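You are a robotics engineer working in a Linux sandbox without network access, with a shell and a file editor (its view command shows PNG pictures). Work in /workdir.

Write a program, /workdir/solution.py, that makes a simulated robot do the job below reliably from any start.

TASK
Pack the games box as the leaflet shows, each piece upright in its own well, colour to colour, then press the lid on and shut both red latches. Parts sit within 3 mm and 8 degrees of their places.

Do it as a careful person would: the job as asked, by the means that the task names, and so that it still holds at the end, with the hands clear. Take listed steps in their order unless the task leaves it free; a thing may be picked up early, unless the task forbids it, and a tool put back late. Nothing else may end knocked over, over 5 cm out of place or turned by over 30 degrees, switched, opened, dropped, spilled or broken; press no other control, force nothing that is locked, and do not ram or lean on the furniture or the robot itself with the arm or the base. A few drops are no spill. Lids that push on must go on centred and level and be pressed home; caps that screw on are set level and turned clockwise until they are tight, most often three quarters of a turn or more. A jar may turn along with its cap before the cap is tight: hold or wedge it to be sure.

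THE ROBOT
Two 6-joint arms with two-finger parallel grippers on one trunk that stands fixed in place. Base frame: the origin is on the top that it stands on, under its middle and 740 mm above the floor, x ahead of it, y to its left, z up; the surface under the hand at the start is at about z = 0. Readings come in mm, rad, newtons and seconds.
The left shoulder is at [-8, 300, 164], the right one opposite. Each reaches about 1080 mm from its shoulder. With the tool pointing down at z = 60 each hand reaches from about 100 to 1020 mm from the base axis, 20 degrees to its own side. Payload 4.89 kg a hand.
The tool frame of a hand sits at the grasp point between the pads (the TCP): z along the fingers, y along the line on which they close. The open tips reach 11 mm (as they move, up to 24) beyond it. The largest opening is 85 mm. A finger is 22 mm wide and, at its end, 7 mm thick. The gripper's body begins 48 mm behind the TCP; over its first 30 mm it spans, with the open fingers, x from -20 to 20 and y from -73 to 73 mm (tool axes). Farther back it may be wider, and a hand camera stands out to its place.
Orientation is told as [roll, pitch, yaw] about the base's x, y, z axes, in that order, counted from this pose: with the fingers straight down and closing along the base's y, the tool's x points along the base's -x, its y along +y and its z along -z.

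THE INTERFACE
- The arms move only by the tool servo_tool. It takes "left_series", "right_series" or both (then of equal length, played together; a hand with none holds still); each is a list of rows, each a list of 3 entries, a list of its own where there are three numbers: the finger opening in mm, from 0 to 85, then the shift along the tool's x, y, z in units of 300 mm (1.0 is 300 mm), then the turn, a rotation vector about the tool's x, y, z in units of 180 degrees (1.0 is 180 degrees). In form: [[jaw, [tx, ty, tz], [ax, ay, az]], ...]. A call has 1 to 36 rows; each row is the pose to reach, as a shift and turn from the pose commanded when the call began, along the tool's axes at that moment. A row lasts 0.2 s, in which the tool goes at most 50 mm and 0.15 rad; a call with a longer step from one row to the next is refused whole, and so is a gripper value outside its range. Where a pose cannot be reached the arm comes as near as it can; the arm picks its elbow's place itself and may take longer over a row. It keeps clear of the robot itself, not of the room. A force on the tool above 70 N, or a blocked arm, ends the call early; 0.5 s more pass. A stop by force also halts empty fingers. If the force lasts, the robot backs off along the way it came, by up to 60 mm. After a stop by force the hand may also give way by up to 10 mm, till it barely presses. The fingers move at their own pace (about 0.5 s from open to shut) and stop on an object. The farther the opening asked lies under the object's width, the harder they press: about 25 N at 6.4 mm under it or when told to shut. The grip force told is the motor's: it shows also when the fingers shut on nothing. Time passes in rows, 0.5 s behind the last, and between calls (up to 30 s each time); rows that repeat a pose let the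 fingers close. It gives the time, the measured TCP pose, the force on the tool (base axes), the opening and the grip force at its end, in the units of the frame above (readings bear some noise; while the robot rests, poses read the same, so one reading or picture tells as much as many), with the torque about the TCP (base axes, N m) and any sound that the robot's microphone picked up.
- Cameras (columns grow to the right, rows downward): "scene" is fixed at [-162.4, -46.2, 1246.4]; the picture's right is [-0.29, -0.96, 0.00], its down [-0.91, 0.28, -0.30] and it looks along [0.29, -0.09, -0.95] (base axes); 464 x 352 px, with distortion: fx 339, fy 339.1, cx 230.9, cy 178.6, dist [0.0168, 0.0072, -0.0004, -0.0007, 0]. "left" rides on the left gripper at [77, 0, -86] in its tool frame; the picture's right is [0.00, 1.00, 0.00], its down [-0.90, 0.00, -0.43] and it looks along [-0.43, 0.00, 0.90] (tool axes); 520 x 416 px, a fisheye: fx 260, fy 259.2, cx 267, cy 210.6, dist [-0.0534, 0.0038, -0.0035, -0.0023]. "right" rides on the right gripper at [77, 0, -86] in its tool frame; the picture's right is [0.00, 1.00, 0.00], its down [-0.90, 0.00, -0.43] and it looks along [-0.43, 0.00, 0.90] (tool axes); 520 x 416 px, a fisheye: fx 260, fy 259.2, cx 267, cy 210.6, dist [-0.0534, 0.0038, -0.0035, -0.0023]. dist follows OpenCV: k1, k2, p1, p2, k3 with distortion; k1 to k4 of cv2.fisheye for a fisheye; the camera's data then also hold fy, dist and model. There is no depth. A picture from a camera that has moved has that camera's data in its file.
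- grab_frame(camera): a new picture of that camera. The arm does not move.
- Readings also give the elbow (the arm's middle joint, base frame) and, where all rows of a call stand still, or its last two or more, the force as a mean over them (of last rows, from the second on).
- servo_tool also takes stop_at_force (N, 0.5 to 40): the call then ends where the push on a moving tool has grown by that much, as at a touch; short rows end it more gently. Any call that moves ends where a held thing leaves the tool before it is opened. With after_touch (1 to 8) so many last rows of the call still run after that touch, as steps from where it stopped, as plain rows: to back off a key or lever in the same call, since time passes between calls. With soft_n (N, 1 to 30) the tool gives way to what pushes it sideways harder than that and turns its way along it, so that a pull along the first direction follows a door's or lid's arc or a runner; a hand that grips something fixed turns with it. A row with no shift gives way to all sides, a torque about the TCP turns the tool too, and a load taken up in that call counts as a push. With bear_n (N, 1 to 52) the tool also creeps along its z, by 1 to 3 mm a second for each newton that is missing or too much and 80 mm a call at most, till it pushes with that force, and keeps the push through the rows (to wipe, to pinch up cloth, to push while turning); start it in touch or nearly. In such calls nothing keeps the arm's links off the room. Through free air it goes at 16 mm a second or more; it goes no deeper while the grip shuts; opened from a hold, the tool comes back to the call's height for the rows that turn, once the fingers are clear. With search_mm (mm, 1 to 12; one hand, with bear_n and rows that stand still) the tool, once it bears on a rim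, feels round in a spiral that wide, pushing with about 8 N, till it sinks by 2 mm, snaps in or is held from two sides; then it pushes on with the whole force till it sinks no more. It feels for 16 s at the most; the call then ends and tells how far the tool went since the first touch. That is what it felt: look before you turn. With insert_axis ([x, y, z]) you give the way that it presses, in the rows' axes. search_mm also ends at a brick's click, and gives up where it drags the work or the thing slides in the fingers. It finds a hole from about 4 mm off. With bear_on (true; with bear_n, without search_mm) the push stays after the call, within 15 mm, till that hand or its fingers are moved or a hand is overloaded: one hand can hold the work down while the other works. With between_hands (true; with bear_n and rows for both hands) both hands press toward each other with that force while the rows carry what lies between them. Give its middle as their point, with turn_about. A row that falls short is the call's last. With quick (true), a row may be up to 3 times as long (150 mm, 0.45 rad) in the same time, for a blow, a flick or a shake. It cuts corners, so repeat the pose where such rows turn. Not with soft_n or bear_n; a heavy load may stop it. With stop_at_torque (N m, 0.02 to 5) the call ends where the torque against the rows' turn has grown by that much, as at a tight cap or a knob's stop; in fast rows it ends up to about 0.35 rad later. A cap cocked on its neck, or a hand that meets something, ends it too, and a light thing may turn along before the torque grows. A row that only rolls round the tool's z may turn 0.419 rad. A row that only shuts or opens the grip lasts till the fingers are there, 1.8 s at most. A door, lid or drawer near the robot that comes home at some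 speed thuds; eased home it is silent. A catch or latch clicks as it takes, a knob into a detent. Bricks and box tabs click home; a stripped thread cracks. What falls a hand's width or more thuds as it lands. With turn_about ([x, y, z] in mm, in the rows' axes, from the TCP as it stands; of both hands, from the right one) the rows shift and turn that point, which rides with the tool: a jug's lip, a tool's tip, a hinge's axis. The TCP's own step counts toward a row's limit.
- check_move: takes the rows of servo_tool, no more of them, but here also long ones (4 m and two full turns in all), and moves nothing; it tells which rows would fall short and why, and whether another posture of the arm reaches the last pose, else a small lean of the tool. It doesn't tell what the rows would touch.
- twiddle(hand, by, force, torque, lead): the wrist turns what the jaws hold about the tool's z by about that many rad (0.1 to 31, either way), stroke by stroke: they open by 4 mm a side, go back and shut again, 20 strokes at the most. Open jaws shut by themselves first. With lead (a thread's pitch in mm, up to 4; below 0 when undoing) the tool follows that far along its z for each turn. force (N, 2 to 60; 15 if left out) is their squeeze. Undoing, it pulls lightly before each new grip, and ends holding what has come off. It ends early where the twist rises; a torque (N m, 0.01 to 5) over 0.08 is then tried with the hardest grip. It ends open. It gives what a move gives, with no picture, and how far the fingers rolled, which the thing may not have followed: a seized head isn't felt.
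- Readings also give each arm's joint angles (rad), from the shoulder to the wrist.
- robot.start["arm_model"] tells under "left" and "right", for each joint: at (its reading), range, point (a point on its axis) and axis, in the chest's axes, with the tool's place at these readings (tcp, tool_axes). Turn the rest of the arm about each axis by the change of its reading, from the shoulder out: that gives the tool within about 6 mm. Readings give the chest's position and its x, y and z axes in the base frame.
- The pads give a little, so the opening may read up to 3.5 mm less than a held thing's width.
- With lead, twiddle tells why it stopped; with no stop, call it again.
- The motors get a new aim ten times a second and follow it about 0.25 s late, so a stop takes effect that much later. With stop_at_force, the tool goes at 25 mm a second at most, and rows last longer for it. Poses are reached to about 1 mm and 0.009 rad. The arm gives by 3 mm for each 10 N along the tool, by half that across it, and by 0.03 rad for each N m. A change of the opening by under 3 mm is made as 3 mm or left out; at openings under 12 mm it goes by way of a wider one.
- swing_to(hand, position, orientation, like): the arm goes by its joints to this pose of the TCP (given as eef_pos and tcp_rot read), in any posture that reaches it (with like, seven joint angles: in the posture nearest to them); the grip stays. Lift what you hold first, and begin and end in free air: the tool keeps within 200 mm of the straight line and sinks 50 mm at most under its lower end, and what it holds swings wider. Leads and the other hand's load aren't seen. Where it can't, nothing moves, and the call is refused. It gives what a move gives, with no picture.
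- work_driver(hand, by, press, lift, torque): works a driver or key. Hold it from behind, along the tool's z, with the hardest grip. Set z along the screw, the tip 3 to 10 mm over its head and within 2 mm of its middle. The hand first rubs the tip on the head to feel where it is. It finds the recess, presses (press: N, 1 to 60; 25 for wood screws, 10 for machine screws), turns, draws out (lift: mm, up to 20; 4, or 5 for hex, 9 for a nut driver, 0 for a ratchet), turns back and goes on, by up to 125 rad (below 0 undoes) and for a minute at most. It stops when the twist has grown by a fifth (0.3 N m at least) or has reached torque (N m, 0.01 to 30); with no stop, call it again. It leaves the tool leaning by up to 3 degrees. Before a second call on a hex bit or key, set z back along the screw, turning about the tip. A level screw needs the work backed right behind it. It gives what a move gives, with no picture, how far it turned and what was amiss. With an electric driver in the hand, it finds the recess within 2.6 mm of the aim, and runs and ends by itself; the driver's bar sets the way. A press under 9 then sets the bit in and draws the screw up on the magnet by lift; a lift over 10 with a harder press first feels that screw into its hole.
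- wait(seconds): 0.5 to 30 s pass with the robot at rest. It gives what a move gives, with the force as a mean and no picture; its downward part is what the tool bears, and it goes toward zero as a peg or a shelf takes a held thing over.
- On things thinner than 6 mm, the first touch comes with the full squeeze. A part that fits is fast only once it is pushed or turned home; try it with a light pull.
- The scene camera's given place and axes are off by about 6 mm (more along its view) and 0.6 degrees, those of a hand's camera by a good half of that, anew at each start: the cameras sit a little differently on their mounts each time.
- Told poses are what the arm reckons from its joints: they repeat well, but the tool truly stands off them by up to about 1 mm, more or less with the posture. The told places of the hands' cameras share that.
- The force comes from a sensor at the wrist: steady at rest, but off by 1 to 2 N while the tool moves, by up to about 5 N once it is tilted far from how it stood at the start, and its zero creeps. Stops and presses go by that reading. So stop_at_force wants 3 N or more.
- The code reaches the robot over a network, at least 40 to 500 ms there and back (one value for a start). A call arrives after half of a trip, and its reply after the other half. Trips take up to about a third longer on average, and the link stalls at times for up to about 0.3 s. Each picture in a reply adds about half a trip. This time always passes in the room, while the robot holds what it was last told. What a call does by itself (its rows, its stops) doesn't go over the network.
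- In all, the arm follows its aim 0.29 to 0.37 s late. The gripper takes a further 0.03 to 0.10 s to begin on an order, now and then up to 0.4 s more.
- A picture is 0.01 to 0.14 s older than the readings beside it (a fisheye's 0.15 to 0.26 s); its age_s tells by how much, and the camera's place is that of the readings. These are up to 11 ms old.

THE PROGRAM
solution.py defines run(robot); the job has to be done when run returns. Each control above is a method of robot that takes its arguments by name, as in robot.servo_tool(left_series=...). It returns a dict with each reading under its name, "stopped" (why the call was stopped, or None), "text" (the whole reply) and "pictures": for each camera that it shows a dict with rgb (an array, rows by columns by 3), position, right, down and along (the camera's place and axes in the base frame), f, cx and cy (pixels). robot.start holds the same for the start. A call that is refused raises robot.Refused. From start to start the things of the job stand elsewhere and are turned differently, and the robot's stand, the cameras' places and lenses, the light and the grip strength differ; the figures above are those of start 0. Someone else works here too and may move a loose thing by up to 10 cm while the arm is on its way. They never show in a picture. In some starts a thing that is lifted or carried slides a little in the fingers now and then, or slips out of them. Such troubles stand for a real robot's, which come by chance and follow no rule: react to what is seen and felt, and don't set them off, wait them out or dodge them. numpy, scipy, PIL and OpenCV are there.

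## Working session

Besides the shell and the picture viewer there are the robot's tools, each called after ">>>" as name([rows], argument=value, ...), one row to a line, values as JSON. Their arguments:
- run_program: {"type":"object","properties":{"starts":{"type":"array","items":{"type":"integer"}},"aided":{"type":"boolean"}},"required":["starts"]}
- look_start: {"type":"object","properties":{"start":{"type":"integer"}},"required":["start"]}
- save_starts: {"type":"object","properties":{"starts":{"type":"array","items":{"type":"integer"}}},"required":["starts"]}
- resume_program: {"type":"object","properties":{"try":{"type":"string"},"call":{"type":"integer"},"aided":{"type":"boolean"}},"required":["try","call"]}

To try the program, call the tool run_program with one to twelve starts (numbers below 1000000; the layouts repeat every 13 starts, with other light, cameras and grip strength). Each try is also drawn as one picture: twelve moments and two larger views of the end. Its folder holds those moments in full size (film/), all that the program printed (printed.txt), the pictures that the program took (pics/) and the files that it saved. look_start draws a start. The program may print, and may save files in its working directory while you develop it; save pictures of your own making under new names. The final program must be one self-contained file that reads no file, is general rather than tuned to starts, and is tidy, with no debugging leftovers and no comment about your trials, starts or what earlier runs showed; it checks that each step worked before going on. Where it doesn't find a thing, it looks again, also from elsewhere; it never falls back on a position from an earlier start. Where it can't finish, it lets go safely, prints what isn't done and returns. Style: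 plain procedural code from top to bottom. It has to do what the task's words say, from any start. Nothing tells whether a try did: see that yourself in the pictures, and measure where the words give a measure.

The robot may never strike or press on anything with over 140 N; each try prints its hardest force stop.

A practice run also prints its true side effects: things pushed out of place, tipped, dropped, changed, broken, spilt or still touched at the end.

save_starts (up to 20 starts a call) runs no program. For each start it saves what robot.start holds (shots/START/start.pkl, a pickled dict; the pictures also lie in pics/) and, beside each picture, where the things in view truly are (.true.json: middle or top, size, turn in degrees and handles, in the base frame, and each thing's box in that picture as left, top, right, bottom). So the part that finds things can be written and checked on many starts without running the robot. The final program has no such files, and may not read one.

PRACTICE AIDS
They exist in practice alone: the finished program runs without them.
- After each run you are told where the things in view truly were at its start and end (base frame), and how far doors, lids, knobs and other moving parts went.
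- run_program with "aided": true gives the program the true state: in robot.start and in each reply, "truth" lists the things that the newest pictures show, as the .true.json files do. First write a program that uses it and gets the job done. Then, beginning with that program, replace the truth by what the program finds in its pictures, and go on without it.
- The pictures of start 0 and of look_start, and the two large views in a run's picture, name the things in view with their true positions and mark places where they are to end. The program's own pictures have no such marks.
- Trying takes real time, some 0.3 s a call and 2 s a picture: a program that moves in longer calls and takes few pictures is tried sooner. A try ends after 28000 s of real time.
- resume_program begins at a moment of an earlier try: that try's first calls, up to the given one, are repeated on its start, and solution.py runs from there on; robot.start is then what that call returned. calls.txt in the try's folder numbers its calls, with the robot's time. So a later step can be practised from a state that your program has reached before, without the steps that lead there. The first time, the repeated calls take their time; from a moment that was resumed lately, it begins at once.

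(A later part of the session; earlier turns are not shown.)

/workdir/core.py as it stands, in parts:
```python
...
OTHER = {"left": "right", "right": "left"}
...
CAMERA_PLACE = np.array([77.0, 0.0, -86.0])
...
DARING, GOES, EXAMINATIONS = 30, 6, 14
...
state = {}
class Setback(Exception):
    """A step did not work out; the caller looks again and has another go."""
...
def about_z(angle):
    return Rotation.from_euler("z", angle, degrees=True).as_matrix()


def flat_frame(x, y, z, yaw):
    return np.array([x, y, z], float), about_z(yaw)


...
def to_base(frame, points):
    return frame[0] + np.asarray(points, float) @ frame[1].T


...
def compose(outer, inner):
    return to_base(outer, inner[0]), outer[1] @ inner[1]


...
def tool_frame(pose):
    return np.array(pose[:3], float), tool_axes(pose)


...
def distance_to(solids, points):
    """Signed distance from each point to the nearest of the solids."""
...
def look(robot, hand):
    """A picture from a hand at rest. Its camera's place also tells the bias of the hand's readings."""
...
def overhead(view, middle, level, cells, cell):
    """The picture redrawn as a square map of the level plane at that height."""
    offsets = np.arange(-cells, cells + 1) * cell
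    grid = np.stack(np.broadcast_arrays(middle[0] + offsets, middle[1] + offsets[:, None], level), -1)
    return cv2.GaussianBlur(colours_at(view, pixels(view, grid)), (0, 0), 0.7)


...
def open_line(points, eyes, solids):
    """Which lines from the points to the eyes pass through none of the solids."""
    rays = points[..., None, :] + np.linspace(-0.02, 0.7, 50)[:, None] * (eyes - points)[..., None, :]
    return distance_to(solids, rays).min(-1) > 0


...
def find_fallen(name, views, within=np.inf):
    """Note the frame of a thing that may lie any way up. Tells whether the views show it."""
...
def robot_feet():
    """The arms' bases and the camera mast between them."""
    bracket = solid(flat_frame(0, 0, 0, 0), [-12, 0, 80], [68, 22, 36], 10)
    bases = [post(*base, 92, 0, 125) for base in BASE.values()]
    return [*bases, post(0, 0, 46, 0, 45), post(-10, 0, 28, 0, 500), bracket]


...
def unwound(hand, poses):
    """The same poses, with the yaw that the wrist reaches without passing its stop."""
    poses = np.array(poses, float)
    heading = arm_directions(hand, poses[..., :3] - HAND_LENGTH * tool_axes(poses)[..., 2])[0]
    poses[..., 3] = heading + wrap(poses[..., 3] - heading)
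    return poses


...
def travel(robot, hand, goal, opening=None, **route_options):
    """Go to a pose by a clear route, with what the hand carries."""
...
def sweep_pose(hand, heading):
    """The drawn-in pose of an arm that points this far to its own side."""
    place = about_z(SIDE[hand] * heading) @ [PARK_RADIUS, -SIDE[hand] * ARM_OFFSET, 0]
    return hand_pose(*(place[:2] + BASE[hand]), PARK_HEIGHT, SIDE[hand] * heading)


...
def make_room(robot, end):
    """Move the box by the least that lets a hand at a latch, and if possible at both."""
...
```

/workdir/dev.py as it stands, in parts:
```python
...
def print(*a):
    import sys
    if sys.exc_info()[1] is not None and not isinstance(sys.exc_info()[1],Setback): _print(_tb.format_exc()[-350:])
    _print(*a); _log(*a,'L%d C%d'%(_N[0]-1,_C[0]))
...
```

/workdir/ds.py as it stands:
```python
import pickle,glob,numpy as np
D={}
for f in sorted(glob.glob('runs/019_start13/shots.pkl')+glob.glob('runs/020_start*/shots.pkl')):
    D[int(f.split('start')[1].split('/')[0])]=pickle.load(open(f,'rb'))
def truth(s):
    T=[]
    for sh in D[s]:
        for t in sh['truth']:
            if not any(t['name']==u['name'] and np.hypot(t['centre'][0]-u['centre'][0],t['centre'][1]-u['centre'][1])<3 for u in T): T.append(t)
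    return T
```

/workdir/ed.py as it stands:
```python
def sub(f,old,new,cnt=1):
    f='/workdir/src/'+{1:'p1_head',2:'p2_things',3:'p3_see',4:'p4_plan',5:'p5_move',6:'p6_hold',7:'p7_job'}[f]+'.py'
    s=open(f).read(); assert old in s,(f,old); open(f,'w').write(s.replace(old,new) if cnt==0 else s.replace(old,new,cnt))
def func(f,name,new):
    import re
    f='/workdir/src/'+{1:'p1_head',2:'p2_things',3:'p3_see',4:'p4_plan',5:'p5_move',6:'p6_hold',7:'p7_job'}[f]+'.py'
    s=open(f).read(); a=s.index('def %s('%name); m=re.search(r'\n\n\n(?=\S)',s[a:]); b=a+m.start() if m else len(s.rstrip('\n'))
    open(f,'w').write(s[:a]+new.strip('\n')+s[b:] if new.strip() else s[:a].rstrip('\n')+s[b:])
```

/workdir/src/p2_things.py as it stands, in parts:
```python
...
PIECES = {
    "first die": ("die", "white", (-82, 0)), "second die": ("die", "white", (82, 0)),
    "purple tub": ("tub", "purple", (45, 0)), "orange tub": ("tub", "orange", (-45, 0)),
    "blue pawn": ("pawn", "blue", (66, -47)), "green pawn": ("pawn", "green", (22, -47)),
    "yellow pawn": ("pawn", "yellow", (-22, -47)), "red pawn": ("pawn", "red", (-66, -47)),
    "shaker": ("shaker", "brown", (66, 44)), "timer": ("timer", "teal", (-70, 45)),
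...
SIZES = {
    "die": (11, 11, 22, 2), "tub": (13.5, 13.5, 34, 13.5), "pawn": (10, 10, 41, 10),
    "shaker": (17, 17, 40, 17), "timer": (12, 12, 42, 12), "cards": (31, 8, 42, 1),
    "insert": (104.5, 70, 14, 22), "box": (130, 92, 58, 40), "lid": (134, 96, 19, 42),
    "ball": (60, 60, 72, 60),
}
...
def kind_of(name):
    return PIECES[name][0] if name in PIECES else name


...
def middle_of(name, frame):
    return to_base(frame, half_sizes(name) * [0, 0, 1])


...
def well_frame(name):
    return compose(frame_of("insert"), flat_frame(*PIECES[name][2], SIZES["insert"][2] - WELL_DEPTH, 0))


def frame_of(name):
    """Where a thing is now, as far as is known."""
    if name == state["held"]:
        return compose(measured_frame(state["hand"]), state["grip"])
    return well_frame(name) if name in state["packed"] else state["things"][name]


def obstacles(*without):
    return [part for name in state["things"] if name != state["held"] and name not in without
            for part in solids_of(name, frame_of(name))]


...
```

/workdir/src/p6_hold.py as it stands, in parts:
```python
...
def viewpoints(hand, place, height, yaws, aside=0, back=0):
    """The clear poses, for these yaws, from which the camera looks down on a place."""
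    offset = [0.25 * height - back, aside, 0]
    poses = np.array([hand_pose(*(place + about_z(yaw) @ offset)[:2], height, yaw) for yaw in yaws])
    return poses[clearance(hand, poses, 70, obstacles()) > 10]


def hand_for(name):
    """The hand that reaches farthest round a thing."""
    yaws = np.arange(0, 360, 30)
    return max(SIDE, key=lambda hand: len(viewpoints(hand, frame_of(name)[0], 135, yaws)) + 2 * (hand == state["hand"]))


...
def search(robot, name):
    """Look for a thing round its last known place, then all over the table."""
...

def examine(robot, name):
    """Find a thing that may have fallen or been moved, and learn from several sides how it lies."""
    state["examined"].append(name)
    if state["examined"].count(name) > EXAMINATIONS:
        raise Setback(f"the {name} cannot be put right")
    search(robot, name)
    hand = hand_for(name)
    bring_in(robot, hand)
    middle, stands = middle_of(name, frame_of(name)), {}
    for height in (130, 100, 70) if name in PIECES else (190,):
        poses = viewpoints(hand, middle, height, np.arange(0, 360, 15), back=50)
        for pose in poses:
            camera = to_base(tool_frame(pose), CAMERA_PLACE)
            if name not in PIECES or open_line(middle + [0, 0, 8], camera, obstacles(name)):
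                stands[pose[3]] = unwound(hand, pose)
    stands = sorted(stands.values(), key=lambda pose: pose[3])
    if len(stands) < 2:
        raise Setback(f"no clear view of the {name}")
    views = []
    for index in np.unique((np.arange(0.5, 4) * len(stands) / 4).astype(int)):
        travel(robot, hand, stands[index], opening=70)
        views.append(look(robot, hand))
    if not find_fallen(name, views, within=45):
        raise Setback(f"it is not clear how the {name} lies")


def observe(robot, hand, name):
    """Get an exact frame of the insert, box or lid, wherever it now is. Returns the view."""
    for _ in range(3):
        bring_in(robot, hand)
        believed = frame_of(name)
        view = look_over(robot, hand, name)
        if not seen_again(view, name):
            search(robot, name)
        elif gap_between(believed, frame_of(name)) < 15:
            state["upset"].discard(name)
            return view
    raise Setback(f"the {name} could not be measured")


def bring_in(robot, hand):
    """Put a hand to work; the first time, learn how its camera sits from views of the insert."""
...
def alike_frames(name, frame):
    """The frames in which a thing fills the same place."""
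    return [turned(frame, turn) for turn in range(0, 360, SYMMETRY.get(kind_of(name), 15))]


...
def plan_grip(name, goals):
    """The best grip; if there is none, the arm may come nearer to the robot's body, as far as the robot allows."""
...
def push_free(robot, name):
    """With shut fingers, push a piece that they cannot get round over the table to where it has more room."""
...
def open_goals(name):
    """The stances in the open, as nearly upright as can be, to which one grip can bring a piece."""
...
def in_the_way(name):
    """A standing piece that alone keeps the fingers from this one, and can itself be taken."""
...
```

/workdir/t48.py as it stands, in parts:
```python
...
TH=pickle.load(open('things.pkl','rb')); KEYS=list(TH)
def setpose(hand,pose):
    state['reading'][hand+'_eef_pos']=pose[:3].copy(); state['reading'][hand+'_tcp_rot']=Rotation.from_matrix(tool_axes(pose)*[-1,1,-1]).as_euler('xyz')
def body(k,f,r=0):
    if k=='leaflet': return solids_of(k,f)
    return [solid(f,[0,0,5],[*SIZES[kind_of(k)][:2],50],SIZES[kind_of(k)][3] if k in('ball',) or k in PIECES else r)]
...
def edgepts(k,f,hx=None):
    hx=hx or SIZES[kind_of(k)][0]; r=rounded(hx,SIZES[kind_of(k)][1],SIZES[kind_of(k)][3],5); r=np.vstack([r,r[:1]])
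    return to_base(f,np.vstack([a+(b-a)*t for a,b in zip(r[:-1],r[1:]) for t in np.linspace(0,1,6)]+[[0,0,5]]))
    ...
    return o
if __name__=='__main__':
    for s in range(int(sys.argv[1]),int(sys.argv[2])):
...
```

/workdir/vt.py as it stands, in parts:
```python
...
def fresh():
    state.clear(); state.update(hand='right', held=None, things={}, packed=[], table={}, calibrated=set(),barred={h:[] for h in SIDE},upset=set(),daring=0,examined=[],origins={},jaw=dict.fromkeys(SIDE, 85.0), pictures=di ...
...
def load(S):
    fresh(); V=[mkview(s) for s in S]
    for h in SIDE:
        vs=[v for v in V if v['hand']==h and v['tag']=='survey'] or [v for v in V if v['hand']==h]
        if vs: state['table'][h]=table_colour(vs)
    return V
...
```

>>> run_program(starts=[101,102,103,104,105,106,107,108,109,110,111,112])

```text
start 101: the program ran to its end; ended at 766 s after 511 calls; force stops 0; side effects: none; picture: runs/051_start101/film.png
truly, at the start (base frame, mm): games box middle [286.0, 16.0, 29.0], turned -88.0 degrees; wooden insert middle [461.0, -321.0, 19.0], turned -81.0 degrees; pawn middle [58.0, -69.0, 20.0], turned -123.0 degrees; pawn middle [100.0, -163.0, 20.0], turned -161.0 degrees; pawn middle [263.0, -244.0, 20.0], turned 28.0 degrees; pawn middle [203.0, -372.0, 20.0], turned -153.0 degrees; die middle [155.0, -16.0, 11.0], turned -73.0 degrees; counter tub middle [283.0, -333.0, 17.0], turned 100.0 degrees; die middle [432.0, -90.0, 11.0], turned -160.0 degrees; counter tub middle [426.0, -22.0, 17.0], turned -64.0 degrees; sand timer middle [14.0, -233.0, 21.0], turned 80.0 degrees; card pack middle [232.0, -175.0, 21.0], turned 84.0 degrees; dice shaker middle [312.0, -207.0, 20.0], turned 79.0 degrees; games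 box lid middle [311.0, 322.0, 10.0], turned -176.0 degrees; games box leaflet middle [585.0, 89.0, 133.0], turned -90.0 degrees; tennis ball middle [324.0, -511.0, 38.0], turned 85.0 degrees
truly, at the end (base frame, mm): games box lid middle [286.0, 14.0, 55.0], turned -88.0 degrees; games box left latch middle [281.0, 148.0, 54.0], turned to -0.0 degrees (shut 0.0, open 120.0); games box right latch middle [291.0, -121.0, 54.0], turned to -0.0 degrees (shut 0.0, open 120.0); games box leaflet middle [585.0, 89.0, 133.0], turned -90.0 degrees
truly, parts that move: games box left latch turns from 0 (shut) to 120 (open) degrees: 118 at the start, -0 to 118.7 on the way, -0 at the end; games box right latch turns from 0 (shut) to 120 (open) degrees: 118 at the start, -0 to 118.5 on the way, -0 at the end
The box is packed, its lid is on and both latches are shut.

start 102: the program ran to its end; ended at 844 s after 552 calls; force stops 0; side effects: none; picture: runs/051_start102/film.png
truly, at the start (base frame, mm): games box middle [293.0, 90.0, 29.0], turned -90.0 degrees; wooden insert middle [435.0, -205.0, 19.0], turned -91.0 degrees; pawn middle [109.0, -147.0, 20.0], turned -2.0 degrees; pawn middle [159.0, -62.0, 20.0], turned -95.0 degrees; pawn middle [224.0, -113.0, 20.0], turned 152.0 degrees; pawn middle [23.0, -176.0, 20.0], turned 105.0 degrees; die middle [282.0, -270.0, 11.0], turned 39.0 degrees; counter tub middle [446.0, -15.0, 17.0], turned 52.0 degrees; die middle [269.0, -133.0, 11.0], turned -79.0 degrees; counter tub middle [172.0, -158.0, 17.0], turned -11.0 degrees; sand timer middle [205.0, -301.0, 21.0], turned 117.0 degrees; card pack middle [135.0, 16.0, 21.0], turned 113.0 degrees; dice shaker middle [303.0,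 -195.0, 20.0], turned -116.0 degrees; games box lid middle [328.0, 395.0, 10.0], turned -178.0 degrees; games box leaflet middle [580.0, 185.0, 133.0], turned -89.0 degrees; games box right latch middle [294.0, -62.0, 32.0], turned to 118.0 degrees (shut 0.0, open 120.0)
truly, at the end (base frame, mm): games box lid middle [293.0, 90.0, 55.0], turned -90.0 degrees; games box left latch middle [293.0, 224.0, 54.0], turned to -0.0 degrees (shut 0.0, open 120.0); games box right latch middle [293.0, -45.0, 54.0], turned to -0.0 degrees (shut 0.0, open 120.0); games box leaflet middle [580.0, 185.0, 133.0], turned -89.0 degrees
truly, parts that move: games box right latch turns from 0 (shut) to 120 (open) degrees: 118 at the start, -0 to 118.5 on the way, -0 at the end; games box left latch turns from 0 (shut) to 120 (open) degrees: 118 at the start, -0 to 118.7 on the way, -0 at the end
Setback: the second die is not to be seen in its place
The box is packed, its lid is on and both latches are shut.

start 103: the program ran to its end; ended at 780 s after 529 calls; force stops 0; side effects: none; picture: runs/051_start103/film.png
truly, at the start (base frame, mm): games box middle [268.0, 121.0, 29.0], turned -89.0 degrees; wooden insert middle [448.0, -201.0, 19.0], turned -89.0 degrees; pawn middle [418.0, 46.0, 20.0], turned 149.0 degrees; pawn middle [114.0, -208.0, 20.0], turned -20.0 degrees; pawn middle [161.0, -368.0, 20.0], turned -101.0 degrees; pawn middle [290.0, -110.0, 20.0], turned 11.0 degrees; die middle [228.0, -264.0, 11.0], turned -1.0 degrees; counter tub middle [341.0, -107.0, 17.0], turned -12.0 degrees; die middle [151.0, -141.0, 11.0], turned -75.0 degrees; counter tub middle [163.0, -193.0, 17.0], turned -8.0 degrees; sand timer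 middle [88.0, 149.0, 21.0], turned 20.0 degrees; card pack middle [415.0, 117.0, 21.0], turned 168.0 degrees; dice shaker middle [221.0, -92.0, 20.0], turned -48.0 degrees; games box lid middle [298.0, 426.0, 10.0], turned -177.0 degrees; games box leaflet middle [586.0, 223.0, 133.0], turned -90.0 degrees; tennis ball middle [310.0, -350.0, 38.0], turned 87.0 degrees
truly, at the end (base frame, mm): games box lid middle [269.0, 122.0, 55.0], turned -89.0 degrees; games box left latch middle [267.0, 256.0, 54.0], turned to -0.0 degrees (shut 0.0, open 120.0); games box right latch middle [271.0, -12.0, 54.0], turned to -0.0 degrees (shut 0.0, open 120.0); games box leaflet middle [586.0, 223.0, 133.0], turned -90.0 degrees
truly, parts that move: games box right latch turns from 0 (shut) to 120 (open) degrees: 118 at the start, -0 to 118.5 on the way, -0 at the end; games box left latch turns from 0 (shut) to 120 (open) degrees: 118 at the start, -0 to 118.7 on the way, -0 at the end
The box is packed, its lid is on and both latches are shut.

start 104: the program ran to its end; ended at 942 s after 546 calls; force stops 0; side effects: none; picture: runs/051_start104/film.png
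truly, at the start (base frame, mm): games box middle [200.0, 97.0, 29.0], turned 108.0 degrees; wooden insert middle [491.0, -269.0, 19.0], turned -37.0 degrees; pawn middle [209.0, -344.0, 20.0], turned -93.0 degrees; pawn middle [236.0, -115.0, 20.0], turned -90.0 degrees; pawn middle [246.0, -205.0, 20.0], turned 142.0 degrees; pawn middle [411.0, 100.0, 20.0], turned -169.0 degrees; die middle [40.0, -155.0, 11.0], turned 27.0 degrees; counter tub middle [179.0, -178.0, 17.0], turned -19.0 degrees; die middle [225.0, -390.0, 11.0], turned -116.0 degrees; counter tub middle [164.0, -329.0, 17.0], turned -20.0 degrees; sand timer middle [363.0, -37.0, 21.0], turned 81.0 degrees; card pack middle [427.0, -19.0, 21.0], turned 151.0 degrees; dice shaker middle [225.0, -286.0, 20.0], turned -5.0 degrees; games box lid middle [313.0, 409.0, 10.0], turned -172.0 degrees; cedar block middle [385.0, -770.0, 9.0], turned 98.0 degrees; linen box lid middle [190.0, -712.0, 10.0], turned -180.0 degrees
truly, at the end (base frame, mm): games box middle [200.0, 97.0, 29.0], turned 108.0 degrees; wooden insert middle [200.0, 98.0, 23.0], turned 108.0 degrees; pawn middle [266.0, 50.0, 28.0], turned -104.0 degrees; pawn middle [252.0, 92.0, 28.0], turned -131.0 degrees; pawn middle [238.0, 134.0, 28.0], turned 145.0 degrees; pawn middle [224.0, 175.0, 28.0], turned -76.0 degrees; die middle [226.0, 20.0, 19.0], turned -72.0 degrees; counter tub middle [215.0, 55.0, 25.0], turned -136.0 degrees; die middle [239.0, -444.0, 11.0], turned -116.0 degrees; counter tub middle [187.0, 140.0, 25.0], turned -16.0 degrees; sand timer middle [180.0, 17.0, 29.0], turned -36.0 degrees; card pack middle [159.0, 80.0, 29.0], turned 108.0 degrees; dice shaker middle [137.0, 147.0, 28.0], turned 13.0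 degrees; games box lid middle [313.0, 409.0, 10.0], turned -172.0 degrees; tennis ball middle [313.0, -466.0, 38.0], turned 77.0 degrees; ball dish middle [313.0, -466.0, 15.0], turned -103.0 degrees
truly, parts that move: games box left latch turns from 0 (shut) to 120 (open) degrees: 118.1 at the start, 118.1 to 118.5 on the way, 118.5 at the end; games box right latch turns from 0 (shut) to 120 (open) degrees: 118.1 at the start, 118.1 to 118.5 on the way, 118.5 at the end
Setback: the fingers missed the second die
Setback: no clear view of the second die
Setback: no clear view of the second die
Setback: no clear view of the second die
Setback: no clear view of the second die
Setback: no clear view of the second die
Setback: no clear view of the second die
Setback: no clear view of the second die
Setback: no clear view of the second die
Setback: no clear view of the second die
Setback: no clear view of the second die
Setback: no clear view of the second die
Not done: second die, the check of the pieces, the lid, pressing the lid home, the latches, sliding the box back

start 105: the program ran to its end; ended at 853 s after 581 calls; force stops 0; side effects: none; picture: runs/051_start105/film.png
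truly, at the start (base frame, mm): games box middle [225.0, 89.0, 29.0], turned 9.0 degrees; wooden insert middle [533.0, -212.0, 19.0], turned -177.0 degrees; pawn middle [140.0, -202.0, 20.0], turned -179.0 degrees; pawn middle [451.0, -35.0, 20.0], turned 92.0 degrees; pawn middle [72.0, -239.0, 20.0], turned -100.0 degrees; pawn middle [339.0, -105.0, 20.0], turned 18.0 degrees; die middle [89.0, -295.0, 11.0], turned -67.0 degrees; counter tub middle [429.0, 24.0, 17.0], turned -95.0 degrees; die middle [234.0, -136.0, 11.0], turned -82.0 degrees; counter tub middle [159.0, -134.0, 17.0], turned 87.0 degrees; sand timer middle [389.0, 279.0, 21.0], turned -170.0 degrees; card pack middle [157.0, -259.0, 21.0], turned -57.0 degrees; dice shaker middle [295.0, -203.0, 20.0], turned 99.0 degrees; games box lid middle [312.0, 436.0, 10.0], turned -177.0 degrees; games box leaflet middle [586.0, 175.0, 133.0], turned -90.0 degrees; games box right latch middle [375.0, 113.0, 32.0], turned to 118.1 degrees (shut 0.0, open 120.0)
truly, at the end (base frame, mm): games box lid middle [224.0, 89.0, 55.0], turned -171.0 degrees; games box right latch middle [357.0, 111.0, 54.0], turned to -0.0 degrees (shut 0.0, open 120.0); games box left latch middle [91.0, 67.0, 54.0], turned to -0.0 degrees (shut 0.0, open 120.0); games box leaflet middle [586.0, 175.0, 133.0], turned -90.0 degrees; tennis ball middle [284.0, -339.0, 38.0], turned 124.0 degrees; ball dish middle [284.0, -339.0, 15.0], turned -56.0 degrees
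truly, parts that move: games box right latch turns from 0 (shut) to 120 (open) degrees: 118.1 at the start, -0 to 118.9 on the way, -0 at the end; games box left latch turns from 0 (shut) to 120 (open) degrees: 118.1 at the start, -0 to 118.8 on the way, -0 at the end
The box is packed, its lid is on and both latches are shut.

start 106: the program ran to its end; ended at 850 s after 538 calls; force stops 0; side effects: none; picture: runs/051_start106/film.png
truly, at the start (base frame, mm): games box middle [255.0, 159.0, 29.0], turned -90.0 degrees; wooden insert middle [559.0, -199.0, 19.0], turned -20.0 degrees; pawn middle [242.0, -110.0, 20.0], turned 28.0 degrees; pawn middle [76.0, -187.0, 20.0], turned 72.0 degrees; pawn middle [235.0, -184.0, 20.0], turned -176.0 degrees; pawn middle [53.0, 63.0, 20.0], turned -41.0 degrees; die middle [392.0, 204.0, 11.0], turned -165.0 degrees; counter tub middle [188.0, -71.0, 17.0], turned 175.0 degrees; die middle [6.0, -243.0, 11.0], turned -161.0 degrees; counter tub middle [389.0, -19.0, 17.0], turned 164.0 degrees; sand timer middle [176.0, -10.0, 21.0], turned 120.0 degrees; card pack middle [407.0, 96.0, 21.0], turned 16.0 degrees; dice shaker middle [36.0, -81.0, 20.0], turned 31.0 degrees; games box lid middle [292.0, 464.0, 10.0], turned -178.0 degrees; games box leaflet middle [580.0, 139.0, 133.0], turned -88.0 degrees; games box left latch middle [256.0, 312.0, 32.0], turned to 118.0 degrees (shut 0.0, open 120.0)
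truly, at the end (base frame, mm): games box lid middle [256.0, 161.0, 55.0], turned -90.0 degrees; games box left latch middle [257.0, 295.0, 54.0], turned to -0.0 degrees (shut 0.0, open 120.0); games box right latch middle [255.0, 26.0, 54.0], turned to -0.0 degrees (shut 0.0, open 120.0); games box leaflet middle [580.0, 139.0, 133.0], turned -88.0 degrees
truly, parts that move: games box left latch turns from 0 (shut) to 120 (open) degrees: 118 at the start, -0 to 118.7 on the way, -0 at the end; games box right latch turns from 0 (shut) to 120 (open) degrees: 118 at the start, -0 to 118.5 on the way, -0 at the end
The box is packed, its lid is on and both latches are shut.

start 107: the program ran to its end; ended at 872 s after 539 calls; force stops 0; side effects: none; picture: runs/051_start107/film.png
truly, at the start (base frame, mm): games box middle [251.0, 45.0, 29.0], turned -92.0 degrees; wooden insert middle [517.0, -343.0, 19.0], turned -164.0 degrees; pawn middle [141.0, -142.0, 20.0], turned 140.0 degrees; pawn middle [202.0, -305.0, 20.0], turned 121.0 degrees; pawn middle [397.0, -71.0, 20.0], turned 19.0 degrees; pawn middle [-11.0, -267.0, 20.0], turned -51.0 degrees; die middle [365.0, -145.0, 11.0], turned -154.0 degrees; counter tub middle [28.0, -109.0, 17.0], turned 3.0 degrees; die middle [264.0, -389.0, 11.0], turned 4.0 degrees; counter tub middle [33.0, -182.0, 17.0], turned -155.0 degrees; sand timer middle [242.0, -195.0, 21.0], turned -179.0 degrees; card pack middle [204.0, -400.0, 21.0], turned -84.0 degrees; dice shaker middle [292.0, -209.0, 20.0], turned 100.0 degrees; games box lid middle [298.0, 349.0, 10.0], turned 180.0 degrees; tennis ball middle [304.0, -488.0, 38.0], turned 62.0 degrees; ball dish middle [304.0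, -488.0, 15.0], turned -118.0 degrees
truly, at the end (base frame, mm): games box lid middle [251.0, 42.0, 55.0], turned -92.0 degrees; games box left latch middle [257.0, 176.0, 54.0], turned to -0.0 degrees (shut 0.0, open 120.0); games box right latch middle [246.0, -92.0, 54.0], turned to -0.0 degrees (shut 0.0, open 120.0); games box leaflet middle [571.0, 98.0, 133.0], turned -90.0 degrees
truly, parts that move: games box right latch turns from 0 (shut) to 120 (open) degrees: 118 at the start, -0 to 118.5 on the way, -0 at the end; games box left latch turns from 0 (shut) to 120 (open) degrees: 118 at the start, -0 to 118.7 on the way, -0 at the end
The box is packed, its lid is on and both latches are shut.

start 108: the program ran to its end; ended at 875 s after 514 calls; force stops 0; side effects: none; picture: runs/051_start108/film.png
truly, at the start (base frame, mm): games box middle [276.0, 120.0, 29.0], turned -90.0 degrees; wooden insert middle [530.0, -213.0, 19.0], turned -55.0 degrees; pawn middle [231.0, -183.0, 20.0], turned 109.0 degrees; pawn middle [200.0, -73.0, 20.0], turned -31.0 degrees; pawn middle [144.0, -49.0, 20.0], turned 98.0 degrees; die middle [96.0, 138.0, 11.0], turned -3.0 degrees; counter tub middle [273.0, -268.0, 17.0], turned -15.0 degrees; die middle [29.0, -132.0, 11.0], turned -55.0 degrees; counter tub middle [94.0, 87.0, 17.0], turned -65.0 degrees; sand timer middle [404.0, 146.0, 21.0], turned 77.0 degrees; card pack middle [43.0, -230.0, 21.0], turned -86.0 degrees; dice shaker middle [342.0, -121.0, 20.0], turned -142.0 degrees; games box lid middle [310.0, 425.0, 10.0], turned -178.0 degrees; games box leaflet middle [564.0, 172.0, 133.0], turned -90.0 degrees; games box left latch middle [275.0, 272.0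, 32.0], turned to 118.0 degrees (shut 0.0, open 120.0); games box right latch middle [276.0, -33.0, 32.0], turned to 118.0 degrees (shut 0.0, open 120.0)
truly, at the end (base frame, mm): games box lid middle [276.0, 115.0, 55.0], turned -91.0 degrees; games box left latch middle [278.0, 249.0, 54.0], turned to -0.0 degrees (shut 0.0, open 120.0); games box right latch middle [274.0, -20.0, 54.0], turned to -0.0 degrees (shut 0.0, open 120.0); games box leaflet middle [564.0, 172.0, 133.0], turned -90.0 degrees
truly, parts that move: games box left latch turns from 0 (shut) to 120 (open) degrees: 118 at the start, -0 to 119.2 on the way, -0 at the end; games box right latch turns from 0 (shut) to 120 (open) degrees: 118 at the start, -0 to 119 on the way, -0 at the end
The box is packed, its lid is on and both latches are shut.

start 109: the program ran to its end; ended at 866 s after 521 calls; force stops 0; side effects: none; picture: runs/051_start109/film.png
truly, at the start (base frame, mm): games box middle [263.0, 161.0, 29.0], turned -91.0 degrees; wooden insert middle [542.0, -217.0, 19.0], turned -99.0 degrees; pawn middle [445.0, 114.0, 20.0], turned 15.0 degrees; pawn middle [143.0, -209.0, 20.0], turned -87.0 degrees; pawn middle [107.0, 92.0, 20.0], turned -59.0 degrees; die middle [363.0, -180.0, 11.0], turned 128.0 degrees; counter tub middle [393.0, 145.0, 17.0], turned 40.0 degrees; die middle [142.0, -37.0, 11.0], turned -133.0 degrees; counter tub middle [257.0, -183.0, 17.0], turned 174.0 degrees; sand timer middle [-31.0, -221.0, 21.0], turned -63.0 degrees; card pack middle [287.0, -23.0, 21.0], turned 9.0 degrees; dice shaker middle [369.0, -83.0, 20.0], turned -144.0 degrees; games box lid middle [306.0, 465.0, 10.0], turned -179.0 degrees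; games box leaflet middle [581.0, 150.0, 133.0], turned -89.0 degrees; tennis ball middle [343.0, -380.0, 38.0], turned 57.0 degrees; ball dish middle [343.0, -380.0, 15.0], turned -123.0 degrees
truly, at the end (base frame, mm): games box lid middle [262.0, 159.0, 55.0], turned -92.0 degrees; games box right latch middle [258.0, 25.0, 54.0], turned to -0.0 degrees (shut 0.0, open 120.0); games box left latch middle [267.0, 293.0, 54.0], turned to -0.0 degrees (shut 0.0, open 120.0); games box leaflet middle [581.0, 150.0, 133.0], turned -89.0 degrees
truly, parts that move: games box left latch turns from 0 (shut) to 120 (open) degrees: 118 at the start, -0 to 118.7 on the way, -0 at the end; games box right latch turns from 0 (shut) to 120 (open) degrees: 118 at the start, -0 to 118.5 on the way, -0 at the end
The box is packed, its lid is on and both latches are shut.

start 110: the program ran to its end; ended at 827 s after 572 calls; force stops 0; side effects: none; picture: runs/051_start110/film.png
truly, at the start (base frame, mm): games box middle [303.0, 182.0, 29.0], turned -180.0 degrees; wooden insert middle [535.0, -228.0, 19.0], turned 143.0 degrees; pawn middle [284.0, -120.0, 20.0], turned -81.0 degrees; pawn middle [55.0, -105.0, 20.0], turned 114.0 degrees; pawn middle [141.0, -142.0, 20.0], turned 30.0 degrees; pawn middle [207.0, 3.0, 20.0], turned -179.0 degrees; die middle [365.0, -219.0, 11.0], turned -48.0 degrees; counter tub middle [86.0, 21.0, 17.0], turned 97.0 degrees; die middle [180.0, -253.0, 11.0], turned 141.0 degrees; counter tub middle [66.0, -197.0, 17.0], turned -39.0 degrees; sand timer middle [382.0, 5.0, 21.0], turned 35.0 degrees; card pack middle [208.0, -115.0, 21.0], turned 108.0 degrees; dice shaker middle [292.0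, -14.0, 20.0], turned -59.0 degrees; games box lid middle [281.0, 408.0, 10.0], turned -179.0 degrees; games box leaflet middle [549.0, 158.0, 133.0], turned -91.0 degrees; games box left latch middle [456.0, 182.0, 33.0], turned to 117.8 degrees (shut 0.0, open 120.0)
truly, at the end (base frame, mm): games box middle [303.0, 181.0, 29.0], turned -179.0 degrees; wooden insert middle [305.0, 180.0, 23.0], turned -179.0 degrees; pawn middle [370.0, 229.0, 28.0], turned -79.0 degrees; pawn middle [326.0, 227.0, 28.0], turned 160.0 degrees; pawn middle [282.0, 226.0, 28.0], turned 46.0 degrees; pawn middle [238.0, 225.0, 28.0], turned -73.0 degrees; die middle [387.0, 182.0, 19.0], turned -89.0 degrees; counter tub middle [350.0, 181.0, 24.0], turned -67.0 degrees; die middle [223.0, 178.0, 19.0], turned 92.0 degrees; counter tub middle [259.0, 179.0, 24.0], turned -38.0 degrees; sand timer middle [376.0, 137.0, 28.0], turned 157.0 degrees; card pack middle [310.0, 135.0, 29.0], turned -179.0 degrees; dice shaker middle [239.0, 135.0, 27.0], turned 107.0 degrees; games box lid middle [303.0, 181.0, 55.0], turned -179.0 degrees; games box left latch middle [438.0, 182.0, 54.0], turned to -0.0 degrees (shut 0.0, open 120.0); games box right latch middle [169.0, 179.0, 54.0], turned to -0.0 degrees (shut 0.0, open 120.0)
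truly, parts that move: games box left latch turns from 0 (shut) to 120 (open) degrees: 117.8 at the start, -0 to 118.3 on the way, -0 at the end; games box right latch turns from 0 (shut) to 120 (open) degrees: 118.1 at the start, -0 to 118.6 on the way, -0 at the end
Setback: the fingers missed the second die
The box is packed, its lid is on and both latches are shut.

start 111: the program ran to its end; ended at 843 s after 568 calls; force stops 0; side effects: none; picture: runs/051_start111/film.png
truly, at the start (base frame, mm): games box middle [304.0, 222.0, 29.0], turned 170.0 degrees; wooden insert middle [485.0, -189.0, 19.0], turned -165.0 degrees; pawn middle [232.0, 81.0, 20.0], turned 66.0 degrees; pawn middle [334.0, -40.0, 20.0], turned -95.0 degrees; pawn middle [236.0, -250.0, 20.0], turned -57.0 degrees; pawn middle [231.0, -201.0, 20.0], turned -97.0 degrees; die middle [211.0, -103.0, 11.0], turned -19.0 degrees; counter tub middle [272.0, -32.0, 17.0], turned 86.0 degrees; die middle [297.0, -213.0, 11.0], turned 96.0 degrees; counter tub middle [379.0, -15.0, 17.0], turned -129.0 degrees; sand timer middle [195.0, 7.0, 21.0], turned 71.0 degrees; card pack middle [332.0, -128.0, 21.0], turned -81.0 degrees; dice shaker middle [162.0, -235.0, 20.0], turned 94.0 degrees; games box lid middle [317.0, 462.0, 10.0], turned 176.0 degrees; games box leaflet middle [578.0, 172.0, 133.0], turned -90.0 degrees; games box left latch middle [454.0, 196.0, 32.0], turned to 118.1 degrees (shut 0.0, open 120.0)
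truly, at the end (base frame, mm): games box lid middle [303.0, 223.0, 55.0], turned 170.0 degrees; games box right latch middle [171.0, 247.0, 54.0], turned to -0.0 degrees (shut 0.0, open 120.0); games box left latch middle [435.0, 199.0, 54.0], turned to -0.0 degrees (shut 0.0, open 120.0); games box leaflet middle [578.0, 172.0, 133.0], turned -90.0 degrees; fan grille middle [230.0, 655.0, 20.0], turned -90.0 degrees; fan rotor middle [355.0, 655.0, 7.0], turned -90.0 degrees
truly, parts that move: games box left latch turns from 0 (shut) to 120 (open) degrees: 118.1 at the start, -0 to 118.9 on the way, -0 at the end; games box right latch turns from 0 (shut) to 120 (open) degrees: 118.1 at the start, -0 to 118.6 on the way, -0 at the end
The box is packed, its lid is on and both latches are shut.

start 112: the program ran to its end; ended at 997 s after 596 calls; force stops 0; side effects: none; picture: runs/051_start112/film.png
truly, at the start (base frame, mm): games box middle [318.0, -19.0, 29.0], turned 0.0 degrees; wooden insert middle [493.0, -254.0, 19.0], turned 80.0 degrees; pawn middle [197.0, -323.0, 20.0], turned 89.0 degrees; pawn middle [48.0, -235.0, 20.0], turned 158.0 degrees; pawn middle [197.0, -395.0, 20.0], turned -41.0 degrees; pawn middle [94.0, -107.0, 20.0], turned -116.0 degrees; die middle [145.0, -28.0, 11.0], turned 93.0 degrees; counter tub middle [262.0, -248.0, 17.0], turned 163.0 degrees; die middle [197.0, -149.0, 11.0], turned -68.0 degrees; counter tub middle [304.0, -329.0, 17.0], turned -53.0 degrees; sand timer middle [213.0, 109.0, 21.0], turned -3.0 degrees; card pack middle [187.0, -198.0, 21.0], turned -10.0 degrees; dice shaker middle [31.0, -90.0, 20.0], turned 129.0 degrees; games box lid middle [299.0, 368.0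, 10.0], turned -175.0 degrees; games box right latch middle [470.0, -19.0, 32.0], turned to 118.1 degrees (shut 0.0, open 120.0); games box leaflet middle [569.0, 100.0, 133.0], turned -90.0 degrees
truly, at the end (base frame, mm): games box lid middle [317.0, -20.0, 55.0], turned -179.0 degrees; games box left latch middle [183.0, -22.0, 54.0], turned to -0.0 degrees (shut 0.0, open 120.0); games box right latch middle [451.0, -18.0, 54.0], turned to -0.0 degrees (shut 0.0, open 120.0); games box leaflet middle [569.0, 100.0, 133.0], turned -90.0 degrees; tennis ball middle [307.0, -458.0, 38.0], turned 102.0 degrees; ball dish middle [307.0, -458.0, 15.0], turned -78.0 degrees
truly, parts that move: games box right latch turns from 0 (shut) to 120 (open) degrees: 118.1 at the start, -0 to 119 on the way, -0 at the end; games box left latch turns from 0 (shut) to 120 (open) degrees: 118.1 at the start, -0 to 118.6 on the way, -0 at the end
Setback: the second die is not to be seen in its place
The box is packed, its lid is on and both latches are shut.
```

```bash
cd /workdir; python - <<'E'
import glob,json,cv2,numpy as np
fs=sorted(glob.glob('runs/051_start104/pics/*.json'),key=lambda f:int(f.split('/')[-1].split('_')[0]))
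for i,f in enumerate(fs[14:30],14):
    j=json.load(open(f)); print(i,f.split('/')[-1],j['position'],j['along'])
E
sed -n '1,3p' runs/051_start104/calls.txt | cut -c1-200
```

```text
14 069_right.json [553.9, -315.0, 175.0] [-0.3411, 0.2587, -0.9037]
15 083_right.json [177.0, 172.0, 208.0] [0.1371, -0.4127, -0.9006]
16 097_right.json [170.4, 88.2, 265.9] [0.4108, 0.1383, -0.9012]
17 101_right.json [-27.1, -192.0, 168.5] [0.3875, 0.1889, -0.9024]
18 117_right.json [202.0, 94.1, 186.9] [0.1417, -0.4038, -0.9038]
19 132_right.json [203.1, 93.9, 185.6] [0.1315, -0.4122, -0.9016]
20 136_right.json [214.4, -383.9, 196.7] [-0.0648, 0.0346, -0.9973]
21 141_right.json [210.7, -381.0, 192.6] [0.0528, -0.0274, -0.9982]
22 156_right.json [289.3, -100.6, 297.2] [0.272, 0.0001, -0.9623]
23 162_right.json [221.3, -432.8, 308.0] [0.4309, -0.0051, -0.9024]
24 169_right.json [219.8, -442.8, 305.8] [0.431, -0.005, -0.9023]
25 176_right.json [218.0, -444.8, 304.9] [0.4376, 0.0043, -0.8992]
26 182_right.json [219.7, -442.9, 306.5] [0.4315, -0.005, -0.9022]
27 187_right.json [157.1, -340.0, 199.9] [-0.0339, -0.0636, -0.9974]
28 201_right.json [181.5, 128.7, 218.8] [-0.0316, -0.0666, -0.9973]
29 214_right.json [180.5, 129.8, 217.7] [-0.0299, -0.0746, -0.9968]
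1 0.2 s check_move
2 3.7 s servo_tool
3 10.2 s servo_tool
```

```bash
cd /workdir && python - <<'E'
import cv2,numpy as np
ims=[cv2.imread('runs/051_start104/pics/%s_right.png'%n) for n in ('136','141','156','169')]
cv2.imwrite('v/a.png',np.hstack(ims))
E
sed -n '133,157p' runs/051_start104/calls.txt | cut -c1-120 | tr '\n' ';'
```

```text
133 238.8 s check_move;134 242.5 s servo_tool;135 243.8 s wait;136 244.0 s grab_frame;137 247.9 s wait;138 249.0 s servo_tool;139 249.3 s check_move;140 250.6 s servo_tool;141 251.8 s wait;142 252.1 s grab_frame;143 255.8 s wait;144 256.9 s servo_tool;145 257.2 s check_move;146 258.6 s servo_tool;147 259.9 s wait;148 260.1 s grab_frame;149 263.9 s wait;150 265.0 s servo_tool;151 265.3 s check_move;152 266.6 s servo_tool;153 267.9 s wait;154 268.2 s grab_frame;155 271.4 s check_move;156 275.3 s servo_tool;157 276.6 s wait;
```

View /workdir/v/a.png

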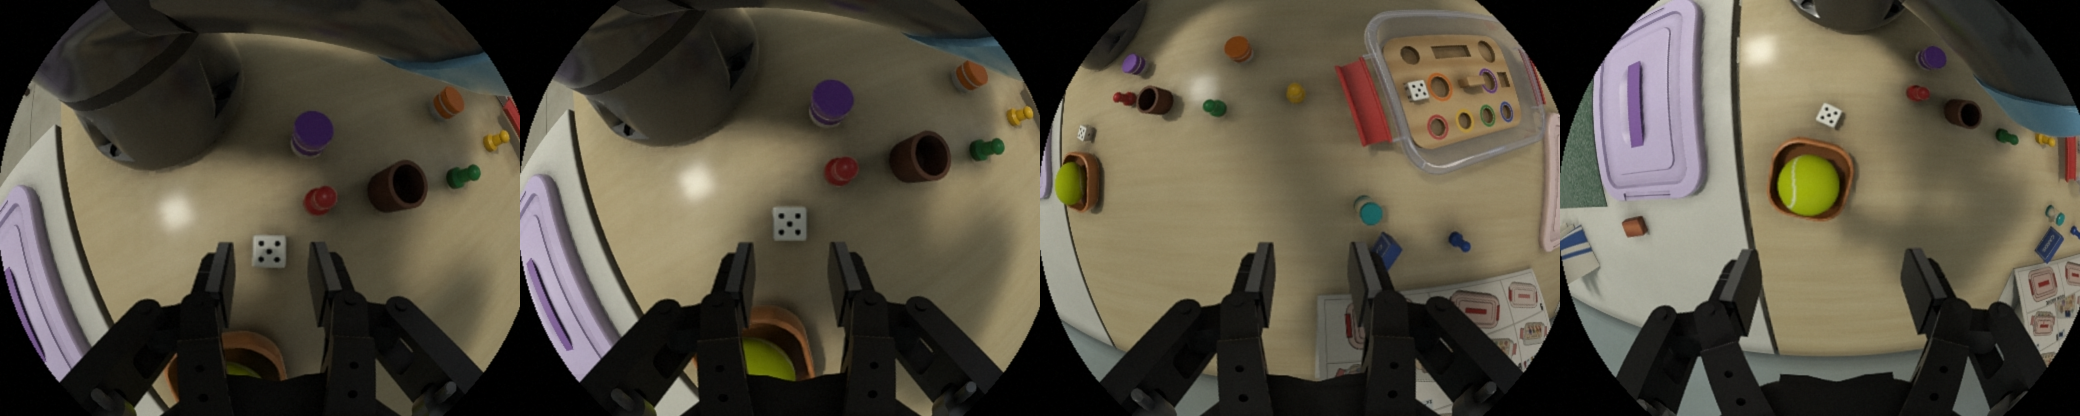

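```bash
cd /workdir && python - <<'E'
from ed import *
s=open('src/p6_hold.py').read()
a=s.index('def examine('); b=s.index('def observe(')
s=s[:a]+'''def stands_round(hand, name):
    """Clear poses with a plain view of a thing, in the order of their yaws; close ones, if there are enough."""
    middle, stands = middle_of(name, frame_of(name)), {}
    close = [(70, 50), (100, 50), (130, 50)] if name in PIECES else [(190, 50)]
    for height, back in close + [(130, 0), (130, 110), (150, -40), (220, 0), (220, 130)]:
        if (height, back) not in close and len(stands) > 5:
            break
        for pose in viewpoints(hand, middle, height, np.arange(0, 360, 15), back=back):
            camera = to_base(tool_frame(pose), CAMERA_PLACE)
            if name not in PIECES or open_line(middle + [0, 0, 8], camera, obstacles(name)):
                stands.setdefault(pose[3], unwound(hand, pose))
    return sorted(stands.values(), key=lambda pose: pose[3])


def examine(robot, name):
    """Find a thing that may have fallen or been moved, and learn from several sides how it lies."""
    state["examined"].append(name)
    if state["examined"].count(name) > EXAMINATIONS:
        raise Setback(f"the {name} cannot be put right")
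    search(robot, name)
    hand = hand_for(name)
    if not stands_round(hand, name):
        hand = OTHER[hand]
    stands, views = stands_round(hand, name), []
    if not stands:
        raise Setback(f"no clear view of the {name}")
    bring_in(robot, hand)
    for index in np.unique((np.arange(0.5, 4) * len(stands) / 4).astype(int)):
        travel(robot, hand, stands[index], opening=70)
        views.append(look(robot, hand))
    if not find_fallen(name, views, within=45):
        raise Setback(f"it is not clear how the {name} lies")


'''+s[b:]
open('src/p6_hold.py','w').write(s)
E
./mk.sh
cat > t50.py <<'E'
from t48 import *
G=make_room.__globals__
def start(s,n):
    fresh(); T={('card pack' if k=='cards' else k):f for k,f in TH[s].items()}; state['things']=T; state['reading']={}
    setpose('right',sweep_pose('right',-10)); setpose('left',sweep_pose('left',-10))
    T['insert']=compose(T['box'],flat_frame(0,0,4,0))
    for m in PIECES:
        if m==n: break
        state['packed'].append(m)
    return T
def check(n):
    h=hand_for(n); st=len(stands_round(h,n)) or -len(stands_round(OTHER[h],n))
    try: plan_grip(n,alike_frames(n,well_frame(n))); r='ok d%d'%state['daring'] if state['daring'] else 'ok'
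    except Setback:
        if open_goals(n): r='aside'
        elif in_the_way(n): r='way'
        else:
            G['bring_in']=G['travel']=G['rise']=lambda *a,**k:None; G['slide']=lambda *a,**k:None
            try: push_free(None,n); r='push'
            except Setback: r='NONE'
    return st,r
if __name__=='__main__':
    T=start(KEYS[0],'second die'); T['second die']=flat_frame(239,-444,0,-116); T['ball']=flat_frame(313,-466,0,0); print(check('second die'))
    g=np.random.default_rng(int(sys.argv[1])); t0=time.time(); N=0
    while time.time()-t0<520:
        s=KEYS[g.integers(12)]; n=list(PIECES)[g.integers(11)]; T=start(s,n)
        if n not in T: continue
        f=T[n]; a=g.uniform(0,360); f=(f[0]+about_z(a)@[g.uniform(40,100),0,0],f[1]); p=edgepts(n,f)
        P=np.vstack([p+[0,0,z] for z in np.linspace(0,SIZES[kind_of(n)][2]-5,4)])
        if distance_to(obstacles(n)+robot_feet()+body('box',T['box'],40),P).min()<2 or p[:,0].min()<-50 or p[:,1].min()<-520: continue
        T[n]=f; st,r=check(n); N+=1
        if st<4 or r!='ok': print(s%13,n,f[0][:2].round(),st,r,flush=True)
    print('N',N)
E
(OMP_NUM_THREADS=1 timeout 570 python t50.py 1 > o1.txt 2>&1 &  OMP_NUM_THREADS=1 timeout 570 python t50.py 2 > o2.txt 2>&1; wait); cat o1.txt o2.txt
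```

```text
(13, 'push')
0 red pawn [ 162. -402.] -3 ok d20
3 first die [356. -62.] 23 way
6 orange tub [11. 69.] -10 ok
12 orange tub [342. -27.] 19 push
3 blue pawn [ -32. -345.] 4 ok d10
7 shaker [ 135. -329.] 4 ok d10
11 timer [ 152. -350.] 4 ok d10
8 green pawn [ 174. -445.] 4 ok d10
11 timer [ 156. -359.] 3 ok d10
8 yellow pawn [  12. -315.] 4 ok d10
11 timer [ 174. -372.] 6 push
9 shaker [213.  -7.] 22 push
3 yellow pawn [ 139. -330.] 5 ok d10
1 green pawn [ 100. -305.] 5 ok d10
0 red pawn [ 164. -374.] 4 ok d10
N 486
(13, 'push')
0 yellow pawn [183. -66.] 22 push
3 card pack [ 165. -428.] -2 push
0 purple tub [ 165. -386.] 3 ok d10
0 red pawn [ 175. -425.] 4 ok d10
1 second die [  32. -318.] -9 ok d20
8 yellow pawn [  42. -312.] 2 ok d20
3 yellow pawn [ 148. -341.] 5 ok d10
9 green pawn [ 149. -342.] 5 ok d10
3 second die [ 189. -441.] 8 way
9 first die [338.  -0.] 20 NONE
N 491
```

```bash
cd /workdir && grep -h -A12 '"ball dish"' shots/*/pics/*.true.json 2>/dev/null | tr -d ' \n' | cut -c1-400; echo; python - <<'E'
import glob,json
S=set()
for f in glob.glob('/workdir/shots/*/**/*.true.json',recursive=True):
    d=json.load(open(f)); d=d if isinstance(d,list) else d.get('things',d)
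    for t in d:
        if 'ball' in t['name']: S.add((t['name'],tuple(t['size'])))
print(S)
import pickle,numpy as np
from ds import truth
TH=pickle.load(open('/workdir/things.pkl','rb'))
for s in TH:
    b=[t for t in truth(s) if t['name'] in('ball dish','tennis ball')]
    if b and 'ball' in TH[s]: print(s,[(np.array(t['middle'][:2])-TH[s]['ball'][0][:2]).round() for t in b],end='; ')
E
grep -n '"ball"' src/*.py
```

```text
{('tennis ball', (66.0, 66.0, 66.0))}
src/p2_things.py:29:    "ball": (60, 60, 72, 60),
src/p3_see.py:323:    turns = {"insert": range(0, 360, 6), "leaflet": range(-24, 25, 4), "ball": [0]}.get(name, range(0, 180, 6))
src/p7_job.py:11:    for name in ("leaflet", "ball", "lid", "box", "insert", "card pack", *list(PIECES)[:-1]):Traceback (most recent call last):
  File "<stdin>", line 13, in <module>
KeyError: 'middle'
```

```bash
cd /workdir && cat > t51.py <<'E'
from vt import *
import json
# dish outline in top-down redraws at rim height 30
ims=[]
for f,c in (('169',(313,-466)),('176',(313,-466))):
    j=json.load(open('runs/051_start104/pics/%s_right.json'%f)); im=cv2.imread('runs/051_start104/pics/%s_right.png'%f)[...,::-1]
    fresh(); state['table']['right']=np.ones(3)
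    v=dict(j,rgb=im.astype(np.float32),hand='right',position=np.array(j['position']),axes=np.array([j['right'],j['down'],j['along']]))
    o=overhead(v,np.array(c),30,300,0.33).clip(0,255).astype(np.uint8)
    found=find_large
    for r in (40,50,60): cv2.circle(o,(300,300),int(r/0.33),(255,255,255),1)
    ims.append(o)
cv2.imwrite('v/a.png',np.hstack(ims)[...,::-1])
E
python t51.py; for s in 49 52 54 57 58 60; do grep -o "ball([-0-9,]*)" runs/048_start$s/log.txt; done | tr '\n' ' '
```

```text
ball(312,-466) ball(359,-419) ball(345,-382) ball(294,-398) ball(310,-451) 
```

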